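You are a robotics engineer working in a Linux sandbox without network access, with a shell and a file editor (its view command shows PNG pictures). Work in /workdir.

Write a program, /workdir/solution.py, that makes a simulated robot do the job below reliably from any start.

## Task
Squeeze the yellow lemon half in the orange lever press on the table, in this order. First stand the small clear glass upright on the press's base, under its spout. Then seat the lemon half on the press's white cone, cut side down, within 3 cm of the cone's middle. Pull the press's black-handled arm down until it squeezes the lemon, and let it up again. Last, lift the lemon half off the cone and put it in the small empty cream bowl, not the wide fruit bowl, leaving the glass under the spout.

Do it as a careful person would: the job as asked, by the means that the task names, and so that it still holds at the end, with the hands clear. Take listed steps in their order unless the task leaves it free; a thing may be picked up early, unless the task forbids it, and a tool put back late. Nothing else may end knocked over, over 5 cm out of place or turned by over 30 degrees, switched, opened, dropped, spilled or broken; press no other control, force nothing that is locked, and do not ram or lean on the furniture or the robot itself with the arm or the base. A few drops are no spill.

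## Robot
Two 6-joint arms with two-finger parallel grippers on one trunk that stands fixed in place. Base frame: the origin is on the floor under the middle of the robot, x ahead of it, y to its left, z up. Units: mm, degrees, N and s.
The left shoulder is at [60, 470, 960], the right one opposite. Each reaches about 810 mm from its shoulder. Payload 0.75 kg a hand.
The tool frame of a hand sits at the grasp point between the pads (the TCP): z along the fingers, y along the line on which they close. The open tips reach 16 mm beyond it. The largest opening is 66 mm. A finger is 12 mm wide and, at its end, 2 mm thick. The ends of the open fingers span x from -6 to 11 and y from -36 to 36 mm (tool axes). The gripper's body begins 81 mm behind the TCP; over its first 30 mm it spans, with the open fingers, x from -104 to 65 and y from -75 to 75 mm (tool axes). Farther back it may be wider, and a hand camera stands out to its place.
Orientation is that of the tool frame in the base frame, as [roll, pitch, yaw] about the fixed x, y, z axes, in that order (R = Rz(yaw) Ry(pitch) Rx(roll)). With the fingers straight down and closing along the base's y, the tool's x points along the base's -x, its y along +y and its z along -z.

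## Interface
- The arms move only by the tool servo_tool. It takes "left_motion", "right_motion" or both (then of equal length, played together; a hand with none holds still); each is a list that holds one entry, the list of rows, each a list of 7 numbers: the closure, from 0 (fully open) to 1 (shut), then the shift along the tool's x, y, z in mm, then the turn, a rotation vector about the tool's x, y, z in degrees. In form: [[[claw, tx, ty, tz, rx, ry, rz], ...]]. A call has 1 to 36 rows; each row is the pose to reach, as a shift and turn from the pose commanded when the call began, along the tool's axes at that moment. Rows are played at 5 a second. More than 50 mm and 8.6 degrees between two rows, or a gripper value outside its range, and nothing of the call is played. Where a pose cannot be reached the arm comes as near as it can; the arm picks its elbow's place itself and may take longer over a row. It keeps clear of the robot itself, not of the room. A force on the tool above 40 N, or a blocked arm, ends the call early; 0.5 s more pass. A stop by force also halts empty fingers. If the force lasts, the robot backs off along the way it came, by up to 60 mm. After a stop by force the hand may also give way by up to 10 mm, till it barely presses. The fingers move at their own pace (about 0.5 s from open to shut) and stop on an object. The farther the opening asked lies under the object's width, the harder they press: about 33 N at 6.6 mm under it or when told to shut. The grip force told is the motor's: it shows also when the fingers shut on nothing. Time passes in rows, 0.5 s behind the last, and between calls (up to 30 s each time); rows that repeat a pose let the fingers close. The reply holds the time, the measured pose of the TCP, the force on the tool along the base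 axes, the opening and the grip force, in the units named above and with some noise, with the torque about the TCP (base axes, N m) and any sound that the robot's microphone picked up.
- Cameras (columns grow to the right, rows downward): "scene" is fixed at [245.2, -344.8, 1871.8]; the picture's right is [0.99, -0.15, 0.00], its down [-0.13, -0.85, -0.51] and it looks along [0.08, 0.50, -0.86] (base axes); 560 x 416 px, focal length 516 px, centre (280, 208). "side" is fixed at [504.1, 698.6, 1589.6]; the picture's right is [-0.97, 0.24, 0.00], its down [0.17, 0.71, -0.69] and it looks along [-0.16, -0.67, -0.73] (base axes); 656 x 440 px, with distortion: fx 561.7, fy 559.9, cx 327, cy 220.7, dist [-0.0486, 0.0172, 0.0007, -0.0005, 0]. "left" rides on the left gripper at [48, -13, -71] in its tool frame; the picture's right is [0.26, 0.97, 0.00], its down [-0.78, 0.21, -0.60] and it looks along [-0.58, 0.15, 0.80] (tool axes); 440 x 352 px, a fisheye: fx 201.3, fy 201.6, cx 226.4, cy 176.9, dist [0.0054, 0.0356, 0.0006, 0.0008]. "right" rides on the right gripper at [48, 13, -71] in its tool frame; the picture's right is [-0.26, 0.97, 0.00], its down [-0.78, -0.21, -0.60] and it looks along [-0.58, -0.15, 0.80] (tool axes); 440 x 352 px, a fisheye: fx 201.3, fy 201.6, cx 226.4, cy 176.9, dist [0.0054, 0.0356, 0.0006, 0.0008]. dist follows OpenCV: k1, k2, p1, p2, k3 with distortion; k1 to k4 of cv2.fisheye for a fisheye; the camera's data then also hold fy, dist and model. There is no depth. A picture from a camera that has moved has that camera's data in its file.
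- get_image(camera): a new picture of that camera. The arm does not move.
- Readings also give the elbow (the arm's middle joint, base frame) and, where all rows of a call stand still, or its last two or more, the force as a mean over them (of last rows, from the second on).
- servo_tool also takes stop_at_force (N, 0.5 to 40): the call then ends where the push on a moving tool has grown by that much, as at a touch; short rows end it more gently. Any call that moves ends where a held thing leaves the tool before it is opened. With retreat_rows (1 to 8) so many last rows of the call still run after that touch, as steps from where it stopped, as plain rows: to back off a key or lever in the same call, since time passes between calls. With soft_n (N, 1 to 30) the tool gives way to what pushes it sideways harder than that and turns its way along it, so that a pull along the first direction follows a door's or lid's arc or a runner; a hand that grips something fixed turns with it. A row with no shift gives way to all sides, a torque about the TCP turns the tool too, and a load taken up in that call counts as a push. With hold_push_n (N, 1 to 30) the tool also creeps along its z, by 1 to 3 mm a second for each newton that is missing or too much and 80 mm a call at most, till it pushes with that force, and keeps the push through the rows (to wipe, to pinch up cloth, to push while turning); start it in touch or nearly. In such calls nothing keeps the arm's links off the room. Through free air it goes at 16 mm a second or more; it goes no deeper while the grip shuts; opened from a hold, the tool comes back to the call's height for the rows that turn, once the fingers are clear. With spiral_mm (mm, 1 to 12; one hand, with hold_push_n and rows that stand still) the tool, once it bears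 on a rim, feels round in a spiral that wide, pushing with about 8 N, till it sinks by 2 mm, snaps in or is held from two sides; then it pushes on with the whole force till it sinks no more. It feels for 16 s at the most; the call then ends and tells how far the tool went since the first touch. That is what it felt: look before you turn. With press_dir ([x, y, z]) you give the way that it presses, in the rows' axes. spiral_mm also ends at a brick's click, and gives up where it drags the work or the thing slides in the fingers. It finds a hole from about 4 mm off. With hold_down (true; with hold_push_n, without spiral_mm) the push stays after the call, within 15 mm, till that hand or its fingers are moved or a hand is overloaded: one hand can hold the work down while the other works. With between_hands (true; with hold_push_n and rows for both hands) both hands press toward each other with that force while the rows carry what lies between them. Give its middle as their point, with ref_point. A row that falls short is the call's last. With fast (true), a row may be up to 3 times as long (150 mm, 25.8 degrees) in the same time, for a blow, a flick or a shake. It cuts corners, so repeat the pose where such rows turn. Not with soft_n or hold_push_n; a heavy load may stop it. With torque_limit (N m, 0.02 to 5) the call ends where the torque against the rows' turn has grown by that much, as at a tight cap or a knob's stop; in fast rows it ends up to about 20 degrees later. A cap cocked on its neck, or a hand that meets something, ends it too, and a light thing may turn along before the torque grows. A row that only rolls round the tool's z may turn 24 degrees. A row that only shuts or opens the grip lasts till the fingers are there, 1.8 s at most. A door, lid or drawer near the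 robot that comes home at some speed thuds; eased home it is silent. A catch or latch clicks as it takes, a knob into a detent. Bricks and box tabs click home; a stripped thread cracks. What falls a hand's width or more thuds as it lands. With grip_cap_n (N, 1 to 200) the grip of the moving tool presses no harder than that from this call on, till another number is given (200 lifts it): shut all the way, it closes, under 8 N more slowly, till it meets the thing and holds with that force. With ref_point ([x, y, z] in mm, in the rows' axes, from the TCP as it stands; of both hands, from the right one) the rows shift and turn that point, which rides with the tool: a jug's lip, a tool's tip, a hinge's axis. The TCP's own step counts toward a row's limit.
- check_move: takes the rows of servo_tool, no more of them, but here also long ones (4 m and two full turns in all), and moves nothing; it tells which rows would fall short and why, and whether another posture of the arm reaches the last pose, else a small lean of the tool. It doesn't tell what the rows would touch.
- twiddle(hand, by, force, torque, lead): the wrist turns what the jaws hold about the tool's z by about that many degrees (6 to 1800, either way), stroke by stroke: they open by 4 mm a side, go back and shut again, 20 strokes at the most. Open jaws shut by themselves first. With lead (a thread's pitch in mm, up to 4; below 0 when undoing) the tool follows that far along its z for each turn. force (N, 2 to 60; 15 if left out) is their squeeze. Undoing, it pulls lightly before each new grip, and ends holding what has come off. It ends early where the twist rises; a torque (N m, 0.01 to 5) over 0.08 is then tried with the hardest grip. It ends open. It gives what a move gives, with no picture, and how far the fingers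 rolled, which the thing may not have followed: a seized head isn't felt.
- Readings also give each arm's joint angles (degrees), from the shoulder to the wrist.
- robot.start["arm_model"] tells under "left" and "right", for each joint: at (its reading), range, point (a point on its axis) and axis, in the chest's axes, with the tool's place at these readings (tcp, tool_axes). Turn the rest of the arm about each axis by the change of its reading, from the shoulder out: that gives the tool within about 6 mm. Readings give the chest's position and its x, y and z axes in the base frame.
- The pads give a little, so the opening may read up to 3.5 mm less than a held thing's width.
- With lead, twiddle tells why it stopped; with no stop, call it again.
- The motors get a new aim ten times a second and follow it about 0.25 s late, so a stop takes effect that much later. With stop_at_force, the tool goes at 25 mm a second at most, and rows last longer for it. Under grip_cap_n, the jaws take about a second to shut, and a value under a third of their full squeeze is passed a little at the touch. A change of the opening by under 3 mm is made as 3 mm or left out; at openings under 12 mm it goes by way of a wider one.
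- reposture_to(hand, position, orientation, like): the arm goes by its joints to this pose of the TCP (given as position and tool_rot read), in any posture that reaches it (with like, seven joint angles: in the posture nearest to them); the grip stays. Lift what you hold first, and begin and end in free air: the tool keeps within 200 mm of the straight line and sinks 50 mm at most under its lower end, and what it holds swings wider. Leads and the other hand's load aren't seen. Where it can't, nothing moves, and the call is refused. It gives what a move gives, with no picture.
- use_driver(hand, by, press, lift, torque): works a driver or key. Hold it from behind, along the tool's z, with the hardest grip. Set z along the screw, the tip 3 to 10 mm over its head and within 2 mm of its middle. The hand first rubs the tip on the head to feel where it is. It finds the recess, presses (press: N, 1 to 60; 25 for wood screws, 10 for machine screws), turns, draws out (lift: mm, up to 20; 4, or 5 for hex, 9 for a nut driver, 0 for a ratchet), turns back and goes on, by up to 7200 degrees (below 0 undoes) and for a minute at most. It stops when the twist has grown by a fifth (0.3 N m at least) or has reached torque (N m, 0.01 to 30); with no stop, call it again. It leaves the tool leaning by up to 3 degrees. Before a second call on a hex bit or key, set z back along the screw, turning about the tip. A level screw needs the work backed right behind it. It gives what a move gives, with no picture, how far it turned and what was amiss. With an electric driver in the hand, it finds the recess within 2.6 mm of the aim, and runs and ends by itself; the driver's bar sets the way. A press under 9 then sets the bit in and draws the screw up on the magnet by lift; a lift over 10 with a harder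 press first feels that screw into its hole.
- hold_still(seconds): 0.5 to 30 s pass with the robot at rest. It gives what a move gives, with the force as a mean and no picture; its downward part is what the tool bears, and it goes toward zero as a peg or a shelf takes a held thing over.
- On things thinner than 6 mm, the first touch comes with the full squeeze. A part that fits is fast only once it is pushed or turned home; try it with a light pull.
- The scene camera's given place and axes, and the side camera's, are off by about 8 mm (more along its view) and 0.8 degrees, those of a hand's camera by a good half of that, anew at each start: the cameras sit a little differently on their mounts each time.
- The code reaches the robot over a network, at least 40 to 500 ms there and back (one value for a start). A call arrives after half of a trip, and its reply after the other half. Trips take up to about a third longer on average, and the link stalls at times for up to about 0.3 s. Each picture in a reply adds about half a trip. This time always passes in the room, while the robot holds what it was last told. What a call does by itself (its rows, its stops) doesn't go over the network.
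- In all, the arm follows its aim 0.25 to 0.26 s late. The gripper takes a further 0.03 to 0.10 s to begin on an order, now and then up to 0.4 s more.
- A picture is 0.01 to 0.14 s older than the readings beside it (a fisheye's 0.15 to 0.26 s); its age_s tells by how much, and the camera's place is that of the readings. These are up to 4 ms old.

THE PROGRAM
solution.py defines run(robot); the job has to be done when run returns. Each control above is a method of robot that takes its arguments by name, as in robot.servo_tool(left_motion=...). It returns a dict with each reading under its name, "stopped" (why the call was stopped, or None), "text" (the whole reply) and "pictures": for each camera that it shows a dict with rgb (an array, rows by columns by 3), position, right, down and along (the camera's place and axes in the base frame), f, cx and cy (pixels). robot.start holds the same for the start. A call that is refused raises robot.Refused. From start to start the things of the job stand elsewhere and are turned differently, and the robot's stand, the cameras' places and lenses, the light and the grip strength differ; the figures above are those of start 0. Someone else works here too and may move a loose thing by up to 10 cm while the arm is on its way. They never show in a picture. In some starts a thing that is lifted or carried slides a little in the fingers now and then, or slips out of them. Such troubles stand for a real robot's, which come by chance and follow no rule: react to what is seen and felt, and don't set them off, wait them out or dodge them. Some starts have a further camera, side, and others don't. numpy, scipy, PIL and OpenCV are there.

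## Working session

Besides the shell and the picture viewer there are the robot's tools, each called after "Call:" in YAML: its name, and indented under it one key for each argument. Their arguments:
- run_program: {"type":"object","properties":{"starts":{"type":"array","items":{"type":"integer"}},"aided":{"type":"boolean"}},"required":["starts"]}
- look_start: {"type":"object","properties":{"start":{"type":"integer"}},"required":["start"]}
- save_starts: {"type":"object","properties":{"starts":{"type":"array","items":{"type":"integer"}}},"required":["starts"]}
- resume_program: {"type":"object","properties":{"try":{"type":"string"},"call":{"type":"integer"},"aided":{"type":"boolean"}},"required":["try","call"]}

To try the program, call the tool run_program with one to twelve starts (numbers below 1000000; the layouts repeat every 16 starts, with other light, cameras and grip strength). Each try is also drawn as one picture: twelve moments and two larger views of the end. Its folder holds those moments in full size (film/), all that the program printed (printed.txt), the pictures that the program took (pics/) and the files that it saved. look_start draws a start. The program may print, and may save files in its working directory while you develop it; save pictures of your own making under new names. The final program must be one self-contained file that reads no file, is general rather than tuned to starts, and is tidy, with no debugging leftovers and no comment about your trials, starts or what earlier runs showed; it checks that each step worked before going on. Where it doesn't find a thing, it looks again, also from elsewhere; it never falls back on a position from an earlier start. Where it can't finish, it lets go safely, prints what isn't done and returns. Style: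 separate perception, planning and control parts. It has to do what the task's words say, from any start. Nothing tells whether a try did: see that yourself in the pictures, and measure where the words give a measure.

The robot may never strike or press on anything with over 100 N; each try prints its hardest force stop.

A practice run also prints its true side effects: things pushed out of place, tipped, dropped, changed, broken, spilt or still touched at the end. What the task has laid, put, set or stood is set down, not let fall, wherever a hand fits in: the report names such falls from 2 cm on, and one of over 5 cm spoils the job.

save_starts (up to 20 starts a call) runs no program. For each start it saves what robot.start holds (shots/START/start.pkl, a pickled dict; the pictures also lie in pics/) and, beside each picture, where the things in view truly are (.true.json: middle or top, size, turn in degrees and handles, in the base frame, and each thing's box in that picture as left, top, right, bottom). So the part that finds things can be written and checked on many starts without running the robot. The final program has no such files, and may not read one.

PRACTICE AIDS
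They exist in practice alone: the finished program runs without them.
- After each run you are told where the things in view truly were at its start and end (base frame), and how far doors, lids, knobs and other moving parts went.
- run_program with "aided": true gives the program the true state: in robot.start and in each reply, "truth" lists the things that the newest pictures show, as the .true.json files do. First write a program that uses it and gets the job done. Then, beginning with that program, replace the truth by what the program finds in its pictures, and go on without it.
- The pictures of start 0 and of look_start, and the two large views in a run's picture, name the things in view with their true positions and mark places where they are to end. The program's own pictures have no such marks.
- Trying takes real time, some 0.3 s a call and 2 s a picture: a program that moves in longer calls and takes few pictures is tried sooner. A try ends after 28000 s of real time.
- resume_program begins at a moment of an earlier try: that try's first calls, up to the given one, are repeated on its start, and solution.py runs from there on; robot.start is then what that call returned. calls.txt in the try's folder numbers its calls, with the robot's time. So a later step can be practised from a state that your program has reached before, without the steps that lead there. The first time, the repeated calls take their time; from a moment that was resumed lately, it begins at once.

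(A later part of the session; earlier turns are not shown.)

View /workdir/v/m.png

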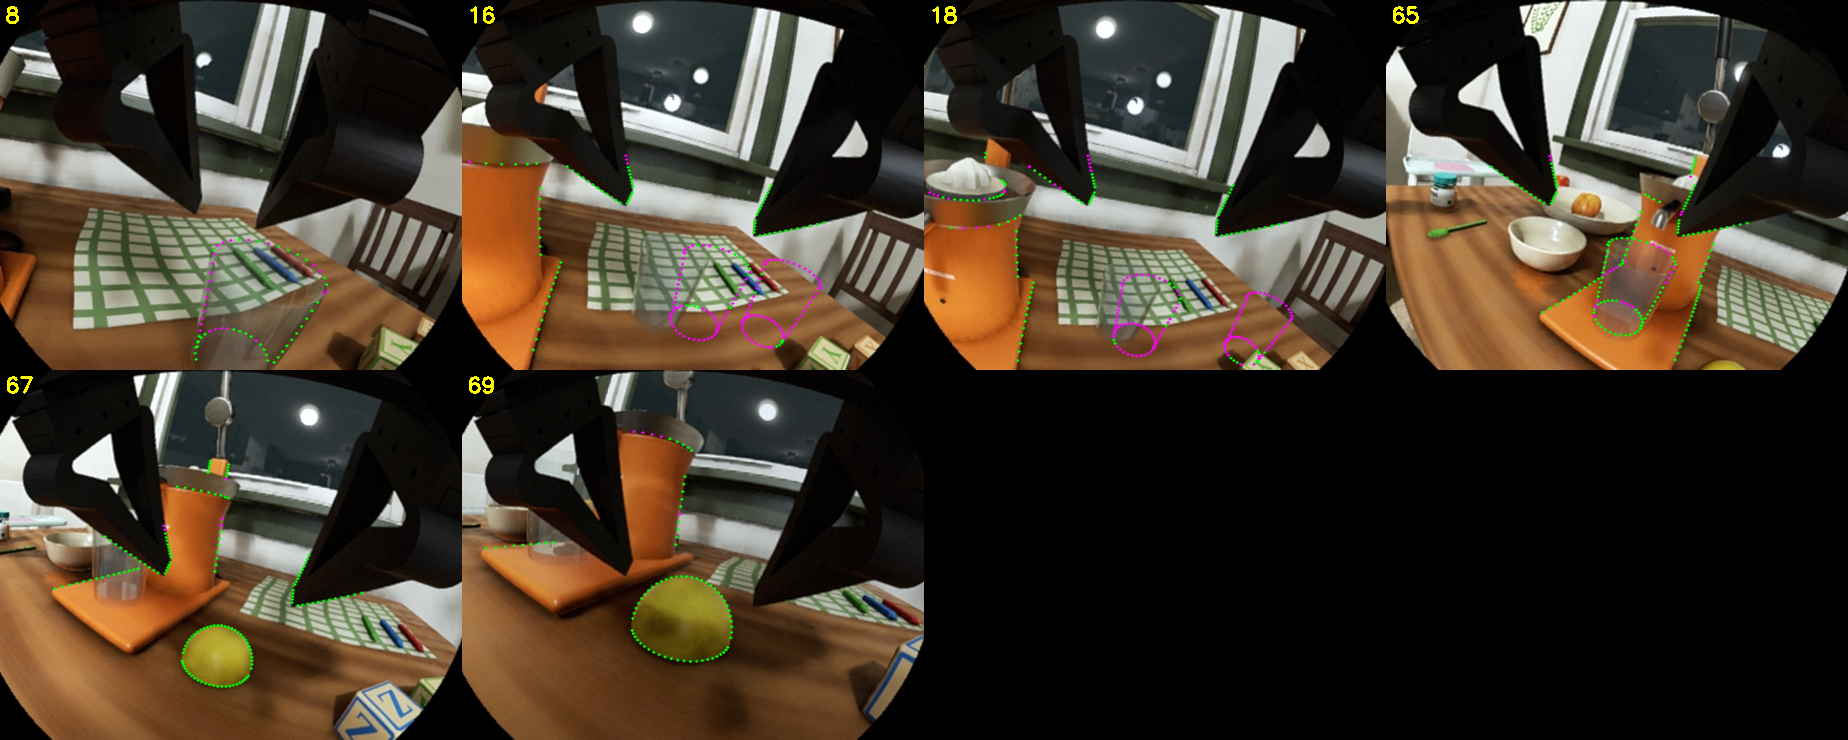

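```bash
cd /workdir/dev; sed -n '/STEP keep_glass/,/END keep_glass/p' ../runs/015_start30/dbg.txt | grep -v "view press" | head -32 | cut -c1-170; echo; sed -n '/PLAN plan_lemon_seat/,/PRINT/p' ../runs/015_start23/dbg.txt | grep "lemon_pose\|cone_top\|_balance" | sed 's/_balance_lemon.//; s/F=.*w=/w=/; s/| true.*tilt/tilt/; s/lemon_pose x1//' | head -48 | cut -c1-170
```

```text
STEP keep_glass_under_spout
STEP find_again glass
  #52 t=114.9 l _views.travel r15 p=[282.4, 368.5, 1036.4] F=[9.8, -6.4, 5.8] w=65.5 gf=0.0  
     locate glass 58/76 shift=[24.8 11.2 -0.1] -> [503.5 272.7 760.5] | true [506.0, 278.0, 806.0] tilt 0 err [ 4.7 -0.8 -0.5]
END find_again None press [594.1 242.3 745. ] glass [503.5 272.7 760.5] lemon [592.4 242.1 933.4] bowl [385.3 414.7 745. ]
STEP stand_glass
PLAN plan_glass_pick 0.23 tilt 38 y 32 az -60
PLAN plan_glass_pick -1.00
PLAN plan_glass_pick 0.55 tilt 46 y 32 az 30
PLAN plan_glass_pick 0.22 tilt 46 y -32 az -60
PLAN plan_glass_pick -1.00
PLAN plan_glass_pick 0.55 tilt 46 y 32 az 30
PLAN plan_glass_pick 0.19 tilt 46 y -32 az -100
PLAN plan_glass_pick -1.00
PLAN plan_glass_pick 0.23 tilt 38 y 32 az -60
  #54 t=149.3 l _come_near.travel r18 p=[503.3, 358.1, 902.2] F=[-14.9, 0.7, 0.9] w=65.5 gf=0.1  
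     locate glass 56/71 shift=[-4.1  0.1 -0.3] -> [499.3 272.8 760.5] | true [506.0, 278.0, 806.0] tilt 0 err [ 0.6 -0.6 -0.5]
  #56 t=152.8 l _come_near.open_to r3 p=[505.4, 358.8, 901.9] F=[-13.5, -0.4, 0.3] w=29.7 gf=0.1  
  #57 t=154.6 l _come_near.move r6 p=[527.3, 305.0, 866.9] F=[-15.0, 3.8, 2.6] w=29.7 gf=0.1  
     locate glass 48/69 shift=[-1.6 -1.8 -0.6] -> [497.7 271.  760.5] | true [506.0, 278.0, 806.0] tilt 0 err [-1.1 -2.4 -0.5]
PLAN plan_glass_carry 0.37 tilt 38 y 32 az -60
  #59 t=157.2 l carry_glass.move r5 p=[531.5, 294.7, 842.0] F=[-14.4, 3.7, 4.8] w=29.7 gf=0.0  
  #60 t=159.6 l carry_glass.grip r6 p=[533.1, 293.6, 842.7] F=[-12.0, 1.3, 2.6] w=6.7 gf=28.5  
  #61 t=161.1 l carry_glass.move r4 p=[529.4, 294.6, 854.5] F=[-4.3, -1.0, -10.7] w=6.7 gf=28.2  
  #63 t=163.6 l carry_glass.move r6 p=[473.0, 293.2, 861.0] F=[16.4, -0.8, -6.9] w=6.7 gf=28.2  
  #65 t=165.2 l carry_glass.move r2 p=[468.6, 291.8, 855.9] F=[5.0, 1.4, 4.7] w=6.7 gf=27.9  
  #67 t=167.8 l carry_glass.move r7 p=[508.2, 284.2, 856.5] F=[-15.4, 2.7, 0.4] w=6.7 gf=27.8  
  #69 t=170.3 l _stand_glass.move r6 p=[509.1, 284.5, 842.4] F=[4.8, 0.9, 6.2] w=6.7 gf=28.0  
  #70 t=171.1 l _stand_glass.relax r1 p=[509.2, 284.7, 842.5] F=[-1.8, 0.5, -3.6] w=6.7 gf=27.3  
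  #71 t=172.6 l _stand_glass.open_to r3 p=[509.4, 284.6, 842.8] F=[0.9, 0.3, -3.0] w=16.7 gf=0.0  
  #72 t=174.8 l _stand_glass.move r8 p=[495.2, 317.1, 893.7] F=[15.1, -3.1, -6.4] w=16.7 gf=0.1  
  #73 t=177.1 l _stand_glass.open_to r3 p=[494.9, 317.3, 893.5] F=[-4.1, 0.6, -0.7] w=65.9 gf=0.1  

      45/50 held [16.  -0.2 15.3] lean f/l [-0.9  0.6] vs cone f/l/u [-75.   -2.9  39.9] tilt 0 err [ 1.   0.5 -0.1]
      44/50 held [16.2 -0.1 15.3] lean f/l [-0.  -0.3] vs cone f/l/u [-2.2 -1.  14.8] tilt 0 err [-0.2 -0.  -0.2]
     cone_top 69/69 f/l/u [ 0.1  0.  -0.1] 
  #68 t=184.0 l ease_to r10 p=[481.1, 191.0, 956.0] w=54.5 gf=17.2  
      46/50 held [16.1  0.  15.2] lean f/l [0.1 0. ] vs cone f/l/u [-1.8 -2.  -0.1] tilt 0 err [ 0.2 -0.  -0.1]
     cone_top 57/57 f/l/u [ 0.1  0.  -0. ] 
  #70 t=187.8 l ease_to r10 p=[481.1, 194.5, 957.1] w=54.1 gf=19.2  
      46/49 held [16.1 -0.  15.3] lean f/l [0.6 0.2] vs cone f/l/u [-1.8  1.4  0.6] tilt 1 err [ 0.3  0.4 -0.4]
     cone_top 57/57 f/l/u [ 0.1 -0.  -0. ] 
  #72 t=191.8 l ease_to r10 p=[481.7, 193.1, 956.3] w=54.1 gf=19.4  
      45/49 held [16.2 -0.1 15.1] lean f/l [ 0.2 -0. ] vs cone f/l/u [-1.3  0.1  0.1] tilt 0 err [-0.3  0.1  0.1]
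     cone_top 57/57 f/l/u [0. 0. 0.] 
  #74 t=195.7 l ease_to r10 p=[483.1, 192.2, 961.1] w=54.1 gf=19.6  
      47/49 held [16.1 -0.  15.4] lean f/l [-0.3  0.1] vs cone f/l/u [ 0.2 -0.8  4.4] tilt 0 err [0.2 0.2 0.4]
     cone_top 58/58 f/l/u [0. 0. 0.] 
  #76 t=199.6 l ease_to r10 p=[481.7, 192.8, 959.1] w=54.1 gf=19.1  
      46/49 held [16.2 -0.1 15.3] lean f/l [-0.   0.1] vs cone f/l/u [-1.3 -0.2  2.5] tilt 0 err [-0.3 -0.2  0.5]
     cone_top 57/57 f/l/u [0.1 0.  0. ] 
  #78 t=203.5 l ease_to r10 p=[484.6, 193.6, 960.3] w=54.1 gf=19.0  
      46/49 held [16.3 -0.1 15.2] lean f/l [-0.1  0.2] vs cone f/l/u [1.6 0.5 3.6] tilt 0 err [-0.4  0.5 -0.4]
     cone_top 57/57 f/l/u [ 0.1  0.  -0.1] 
  #80 t=207.4 l ease_to r10 p=[481.8, 193.4, 959.4] w=54.1 gf=19.6  
      44/49 held [16.3 -0.1 15.2] lean f/l [ 0.1 -0.1] vs cone f/l/u [-1.1  0.3  2.8] tilt 0 err [-0.1  0.3 -0.2]
     cone_top 57/57 f/l/u [ 0.1  0.  -0. ] 
  #82 t=211.3 l ease_to r10 p=[482.7, 194.1, 958.8] w=54.1 gf=19.1  
      45/49 held [16.4 -0.2 15.1] lean f/l [-0.   0.1] vs cone f/l/u [-0.3  1.   2.5] tilt 0 err [-0.3 -0.  -0.5]
     cone_top 57/57 f/l/u [ 0.1  0.  -0. ] 
  #84 t=215.3 l ease_to r10 p=[484.9, 192.7, 960.0] w=54.1 gf=19.2  
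      45/49 held [16.3 -0.1 15.3] lean f/l [-0.2 -0.2] vs cone f/l/u [ 1.6 -0.5  3.4] tilt 0 err [0.6 0.5 0.4]
     cone_top 58/58 f/l/u [ 0.1  0.  -0. ] 
  #86 t=219.3 l ease_to r10 p=[483.9, 192.3, 960.9] w=54.1 gf=19.4  
      46/49 held [16.3 -0.1 15.2] lean f/l [0.1 0.1] vs cone f/l/u [ 0.6 -0.8  4.1] tilt 0 err [-0.4  0.2  0.1]
     cone_top 58/58 f/l/u [0. 0. 0.] 
  #88 t=223.1 l ease_to r10 p=[482.4, 191.7, 960.3] w=54.1 gf=18.9  
      46/49 held [16.2 -0.1 15.3] lean f/l [ 0. -0.] vs cone f/l/u [-0.6 -1.5  3.6] tilt 0 err [ 0.4  0.5 -0.4]
     cone_top 58/58 f/l/u [0. 0. 0.] 
  #90 t=227.2 l ease_to r10 p=[483.5, 194.5, 958.8] w=54.1 gf=18.9  
      45/49 held [16.3 -0.1 15.2] lean f/l [-0.3 -0. ] vs cone f/l/u [1.3 1.6 3. ] tilt 0 err [0.2 0.6 0. ]
     cone_top 57/57 f/l/u [ 0.1  0.  -0. ] 
  #92 t=231.0 l ease_to r10 p=[482.1, 192.7, 957.6] w=54.1 gf=19.1  
      46/50 held [16.4  0.  15.3] lean f/l [0.4 0. ] vs cone f/l/u [-1.2 -0.3  0.9] tilt 0 err [-0.2  0.6 -0.1]
     cone_top 57/57 f/l/u [-0.  0.  0.] 
  #94 t=235.1 l ease_to r10 p=[483.4, 193.9, 960.0] w=54.1 gf=19.6  
      47/49 held [16.3 -0.1 15.2] lean f/l [-0.3  0.1] vs cone f/l/u [1.  0.8 4. ] tilt 0 err [ 0.  -0.2  0. ]
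     cone_top 57/57 f/l/u [ 0.1  0.  -0. ] 
  #96 t=238.8 l ease_to r10 p=[481.6, 193.5, 958.5] w=54.1 gf=19.2  
      46/50 held [16.2  0.  15.4] lean f/l [-0.2 -0.1] vs cone f/l/u [-1.1  0.4  1.9] tilt 0 err [-0.1  0.4 -0.1]
     cone_top 57/57 f/l/u [ 0.1  0.  -0. ] 
```

```bash
cd /workdir; ls; wc -l src/*; cat mk.sh; cat src/a_head.py
```

```text
__pycache__
dev
mk.sh
pics
runs
shots
solution.py
src
src_v3
src_v4
src_v5
start0
tools_sum.py
v
  169 src/a_head.py
  334 src/b_perc.py
  140 src/c_survey.py
  175 src/d_track.py
  213 src/e_plan.py
  238 src/f_grasp.py
  156 src/g_arm.py
  558 src/h_job.py
 1983 total
#!/bin/sh
cd /workdir; if [ "$1" = clean ]; then cat src/*.py > solution.py; else cat src/*.py "$@" dev/dbg.py > solution.py; fi; python3 -m py_compile solution.py && python3 -m pyflakes solution.py 2>/dev/null; date
"""Squeeze a lemon half in a lever press.

The file has four parts: the shapes of the things, perception, planning and control.
Lengths are in mm and angles in degrees.  The "world" is the base frame, anchored to the press:
whenever a hand's camera sees the press, it tells how far that hand lies from its readings.
"""
import copy
import functools
import itertools
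from dataclasses import dataclass, field, replace

import cv2
import numpy as np
from scipy.ndimage import gaussian_filter, gaussian_filter1d, map_coordinates
from scipy.spatial import cKDTree
from scipy.spatial.transform import Rotation

# ======================================================================================
# Shapes and geometry
# ======================================================================================

TABLE_Z = 745.0
UP = np.array([0.0, 0.0, 1.0])

# The press in its own frame: the origin is on the table under the cone, x points to the post.
PLATE_FRONT, PLATE_BACK, PLATE_SIDE, PLATE_EDGE, PLATE_TOP = -170.4, 71.0, 68.9, 14.3, 15.5
FUNNEL_RADIUS, FUNNEL_FLOOR, FUNNEL_TOP = 72.0, 152.0, 171.0
DISC_RADIUS, DISC_BOTTOM, DISC_TOP, CONE_TOP = 39.75, 162.6, 167.65, 188.0
BODY_LOW_RADIUS, BODY_HIGH_RADIUS, BAND_RADIUS, BAND_TOP = 59.55, 55.5, 62.6, 149.2
POST_FRONT, POST_BACK, POST_SIDE, POST_TOP = 74.9, 90.0, 15.2, 226.0
STAND = np.array([-117.0, 0.0, PLATE_TOP])
PIVOT = np.array([82.0, 0.0, 231.0])
LEVER_REST, LEVER_ON_LEMON = 17.5, 79.0     # the lever's lean from the vertical
HANDLE_AT, LEVER_LENGTH = 208.0, 241.0
SPOUT_ROOT, SPOUT_TIP = np.array([-65.0, 0.0, 153.0]), np.array([-117.0, 0.0, 143.0])

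GLASS_HEIGHT, GLASS_RIM, GLASS_FOOT = 90.5, 32.8, 27.1
GLASS_FLOOR, GLASS_FLOOR_RADIUS = 9.45, 26.9
LEMON_RADIUS, LEMON_HEIGHT = 30.6, 36.3
RIND_EDGE = 2.85                       # the rind ends this far above what the cut face rests on
LEMON_SQUASH = 1.2                      # how much narrower it is in the grip
LEMON_MIDDLE = 13.3 * UP                # its centre of mass
BOWL_RADIUS, BOWL_HEIGHT, BOWL_FLOOR = 59.7, 50.7, 7.5
BOWL_WALL = np.array([[0, 7.5], [27, 7.5], [43, 13.5], [51, 24], [55.5, 36], [57.5, 48.5]])   # radius, height

FULL_OPENING = 66.0
TIP_REACH = 16.0


def unit(vector):
    return vector / np.linalg.norm(vector, axis=-1, keepdims=True)


def turn(rotation_vector):
    """Rotation matrix of a rotation vector in degrees."""
    return cv2.Rodrigues(np.radians(np.asarray(rotation_vector, float)))[0]


def turn_vector(matrix):
    return np.degrees(cv2.Rodrigues(matrix)[0].ravel())


def turn_onto(direction):
    """The shortest rotation that takes UP to direction."""
    axis = np.cross(UP, direction)
    return turn(axis * np.degrees(np.arctan2(np.linalg.norm(axis), direction[2])) / (np.linalg.norm(axis) + 1e-12))


def heading(azimuth):
    return np.array([np.cos(np.radians(azimuth)), np.sin(np.radians(azimuth)), 0.0])


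def azimuth_of(vector):
    return np.degrees(np.arctan2(vector[1], vector[0]))


@dataclass
class Pose:
    position: np.ndarray
    axes: np.ndarray = field(default_factory=lambda: np.eye(3))

    def outward(self, points):
        """From this frame to its parent."""
        return np.asarray(points, float) @ self.axes.T + self.position

    def inward(self, points):
        return (np.asarray(points, float) - self.position) @ self.axes

    def then(self, other):
        return Pose(self.outward(other.position), self.axes @ other.axes)

    def inverse(self):
        return Pose(-self.position @ self.axes, self.axes.T)

    def shifted(self, shift):
        return Pose(self.position + shift, self.axes)

    def nudged(self, nudge):
        """Shifted by nudge[:3] and turned about its own origin by nudge[3:], in parent axes."""
        return Pose(self.position + nudge[:3], turn(nudge[3:6]) @ self.axes)

    def drawn_back(self, distance):
        return self.shifted(-distance * self.axes[:, 2])

    def distance(self, other):
        return np.linalg.norm(self.position - other.position)

    @property
    def lean(self):
        """The angle between this frame's z and the vertical."""
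        return np.degrees(np.arccos(np.clip(self.axes[2, 2], -1, 1)))

    def nudge_to(self, other):
        return np.r_[other.position - self.position, turn_vector(other.axes @ self.axes.T)]

    def steps_to(self, other, shift, swing):
        """The way to other, counted in steps of that shift or that swing, whichever are more."""
        nudge = self.nudge_to(other)
        return max(np.linalg.norm(nudge[:3]) / shift, np.linalg.norm(nudge[3:]) / swing)


class Kinematics:
    """Joint angles: waist, rise of the upper arm, bend of the elbow, and roll, pitch and twist of the wrist."""

    LOW = np.array([-150.0, 11.0, 20.0, -166.0, 12.0, -168.0])
    HIGH = np.array([150.0, 160.0, 150.0, 166.0, 120.0, 168.0])
    MARGIN_WEIGHTS = np.array([1.0, 2.0, 0.7, 0.7, 1.0, 0.7])
    TOOL_IN_HAND = np.array([[0.0, 0.0, 1.0], [0.0, 1.0, 0.0], [-1.0, 0.0, 0.0]])

    def __init__(self, model, chest):
        points = np.array(model["point"], float)
        self.shoulder = points[1] + chest
        self.upper = np.linalg.norm(points[3] - points[1])
        self.fore = np.linalg.norm(points[5] - points[3])
        self.hand = np.linalg.norm(model["tcp"] - points[5])

    @staticmethod
    def _forearm_axes(joints):
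        return turn([0, 0, joints[0]]) @ turn([0, joints[2] - joints[1], 0])

    def elbow(self, joints):
        rise = np.radians(joints[1])
        return self.shoulder + self.upper * (np.cos(rise) * heading(joints[0]) + np.sin(rise) * UP)

    def pose(self, joints):
        forearm = self._forearm_axes(joints)
        hand = forearm @ turn([joints[3], 0, 0]) @ turn([0, joints[4], 0]) @ turn([joints[5], 0, 0])
        return Pose(self.elbow(joints) + self.fore * forearm[:, 0] + self.hand * hand[:, 0], hand @ self.TOOL_IN_HAND)

    def joints(self, pose):
        """The posture with the elbow up and the wrist pitched forward; stretched out if pose is too far."""
        reach = pose.position - self.hand * pose.axes[:, 2] - self.shoulder
        cosine = (reach @ reach - self.upper ** 2 - self.fore ** 2) / (2 * self.upper * self.fore)
        bend = np.arccos(np.clip(cosine, -1, 1))
        rise = (np.arctan2(reach[2], np.hypot(reach[0], reach[1]))
                + np.arctan2(self.fore * np.sin(bend), self.upper + self.fore * np.cos(bend)))
        arm = [azimuth_of(reach), np.degrees(rise), np.degrees(bend)]
        wrist = self._forearm_axes(arm).T @ pose.axes @ self.TOOL_IN_HAND.T
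        return np.r_[arm, np.degrees([np.arctan2(wrist[1, 0], -wrist[2, 0]), np.arccos(np.clip(wrist[0, 0], -1, 1)),
                                      np.arctan2(wrist[0, 1], wrist[0, 2])])]

    def margin(self, path):
        """How far a path of postures stays from the limits; below zero it cannot be followed."""
        path = np.atleast_2d(path)
        if len(path) > 1 and np.abs(np.diff(path, axis=0)).max() > 90:
            return -1.0
        return np.min(np.minimum(path - self.LOW, self.HIGH - path) * self.MARGIN_WEIGHTS)
```

```bash
cd /workdir; cat src/g_arm.py
```

```text
# ======================================================================================
# Control: one arm
# ======================================================================================

class Trouble(Exception):
    """A step did not come off."""


class Arm:
    """Moves a soft arm through true poses.

    Friction makes each joint stop short of its aim, on the side that it came from, so the aim leads
    the joint by half its play in its sense of motion.  The shoulder also sags, and its play grows,
    as the hand reaches out.  trims takes up what remains, for either sense of each joint.
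    """

    HALF_PLAY = np.array([0.17, 0.40, 0.42, 0.15, 0.22, 0.15])
    SHOULDER = np.array([0.0, 1.0, 0.0, 0.0, 0.0, 0.0])
    EASE_FROM = np.array([0.3, 0.8, -0.6, 0.5, -0.6, 0.5])
    EASE_RELAX = np.array([0.6, 0.0, 0.6, 0.0, 0.0, 0.0])

    def __init__(self, robot, side):
        self.robot, self.side = robot, side
        self.kinematics = Kinematics(robot.start["arm_model"][side], np.array(robot.start["chest position"], float))
        self._take(robot.start)
        self.eye = HandEye(self.kinematics, self.read, robot.start["pictures"][side])
        self.reach = Reach(self.eye)
        self.home, self.aim = self.read, self.read
        self.sense, self.trims, self.turning_points = np.zeros(6), np.zeros((2, 6)), self.joints
        self.closure, self.gripping, self.eased_to = 0.0, False, None
        self.lemon = None       # the pose of the lemon in the tool's frame while the hand holds it

    def _take(self, reply):
        axes = Rotation.from_euler("xyz", reply[self.side + "_tool_rot"], degrees=True).as_matrix()
        self.read = Pose(np.array(reply[self.side + "_position"], float), axes)
        self.joints = self.kinematics.joints(self.read)
        self.opening = float(reply[self.side + "_grip_width"])
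        self.force = np.array(reply[self.side + "_wrist_force"], float)

    @property
    def pose(self):
        return self.eye.pose(self.joints)

    def _aim_for(self, joints):
        change = joints - self.turning_points
        moving = (change * self.sense > 0) | (np.abs(change) > 0.04)
        self.sense = np.where(moving, np.sign(change), self.sense)
        self.turning_points = np.where(moving, joints, self.turning_points)
        return self.kinematics.pose(joints + self._lead(joints, self.sense))

    def _radius(self, joints):
        return np.linalg.norm((self.kinematics.pose(joints).position - self.kinematics.shoulder)[:2])

    def _play_of(self, joints):
        return self.HALF_PLAY + 0.0015 * self._radius(joints) * self.SHOULDER

    def _lead(self, joints, sense):
        """How far the aim has to lie from joints; a sense of 0 gives the middle of the play."""
        sag = (0.0031 * self._radius(joints) - 0.4) * self.SHOULDER
        return sag + sense * self._play_of(joints) + (self.trims[0] * (1 - sense) + self.trims[1] * (1 + sense)) / 2

    def _send(self, aims, **options):
        """Sends the aims in as few calls as their limits allow."""
        aims, self.eased_to = straight_way([self.aim] + aims, 45.0, 7.0)[1:], None
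        while aims:
            rows, back = [], self.aim.inverse()
            while aims and len(rows) < 36 and (not rows or np.linalg.norm(rows[-1][4:]) < 100):
                last = aims.pop(0)
                step = back.then(last)
                rows.append(np.r_[self.closure, step.position, turn_vector(step.axes)].tolist())
            reply = self.robot.servo_tool(**{self.side + "_motion": [rows]}, **options)
            self._take(reply)
            self.aim = last
            if reply["stopped"]:
                self.aim, self.sense = self.read, np.zeros(6)
                raise Trouble(f"the {self.side} arm was stopped: {reply['stopped']}")

    def follow(self, path, touching=False, **options):
        """Goes through a path of postures.  With touching, falling short is not taken for sag."""
        if self.kinematics.margin(path[-1]) < -8:
            raise Trouble("a pose is out of reach")
        self.turning_points = self.joints
        aims = [self._aim_for(joints) for joints in path]
        self._send(aims + aims[-1:], **options)
        if not touching:
            self._learn(path[-1])

    def move(self, *poses, step=20.0, **options):
        """Goes along straight lines."""
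        self.follow([self.reach.joints(pose) for pose in straight_way([self.pose, *poses], step)[1:]], **options)

    def _room_and_points(self, layout):
        if self.lemon is None:
            return Room(layout), hand_points(self.opening)
        return Room(layout, ("lemon",)), np.r_[hand_points(self.opening), self.lemon.outward(LEMON_POINTS)]

    def can_move(self, goal, layout):
        return self.reach.merit([self.pose, goal], *self._room_and_points(layout)) > 0.5

    def travel(self, goal, layout):
        """Goes to goal by some way that is free."""
        way = self.reach.free_way(self.joints, goal, *self._room_and_points(layout))
        if way is None:
            raise Trouble("there is no free way")
        self.follow(way[1:])

    def ease_to(self, pose):
        """A short, exact move.  Every joint comes in from the same side each time, so that its friction repeats."""
        goal, sense = self.reach.joints(pose), -np.sign(self.EASE_FROM)
        start = goal + self.EASE_FROM
        ramp = [joints + self._lead(joints, sense) for joints in np.linspace(start, goal, 4)]
        rest = ramp[-1] - self.EASE_RELAX * sense * self._play_of(goal)
        aims = [start + self._lead(start, -sense)] * 3 + ramp + [ramp[-1]] * 2 + [rest]
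        self._send([self.kinematics.pose(aim) for aim in aims])
        self.sense, self.eased_to = sense, goal

    def nod(self, rise):
        """Raises or lowers the hand by the shoulder alone, while friction holds all other joints where they are."""
        aim, goal = self.kinematics.joints(self.aim), self.joints.copy()
        self.sense[1] = np.sign(rise)
        aims = []
        for share in np.linspace(0, 1, 3 + int(abs(rise) / 3))[1:]:
            goal[1] = self.joints[1] + share * np.degrees(rise / self._radius(self.joints))
            aim[1] = goal[1] + self._lead(goal, self.sense)[1]
            aims.append(self.kinematics.pose(aim))
        self._send(aims + aims[-1:])

    def relax(self):
        """Takes the aim back to where the arm is, so that it does not spring on when a touch ends."""
        self.sense = np.zeros(6)
        self._send([self.kinematics.pose(self.joints + self._lead(self.joints, self.sense))])

    def _learn(self, goal, gain=1.0):
        shares = np.array([np.interp(self.sense, [-1, 0, 1], weights) for weights in ([0.8, 0, 0.3], [0.3, 0, 0.8])])
        self.trims = np.clip(self.trims + gain * shares * (goal - self.joints), -2.0, 2.0)

    def open_to(self, opening):
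        self.closure = float(np.clip(1 - opening / FULL_OPENING, 0, 1))
        self.lemon, self.gripping = None, False
        self._send([self.aim] * 3)

    def grip(self, force):
        self.closure, self.gripping = 1.0, True
        self._send([self.aim] * 6, grip_cap_n=force)

    def look(self, layout):
        picture = self.robot.get_image(camera=self.side)["pictures"][self.side]
        lemon = self.lemon or (layout.lemon and self.pose.inverse().then(layout.lemon))
        view = HandView(self.eye, picture, self.opening, layout.press, lemon)
        self.read, self.joints = view.read, view.joints
        if self.eased_to is not None:
            self._learn(self.eased_to, 0.85)
        self.eased_to = None
        return view
```

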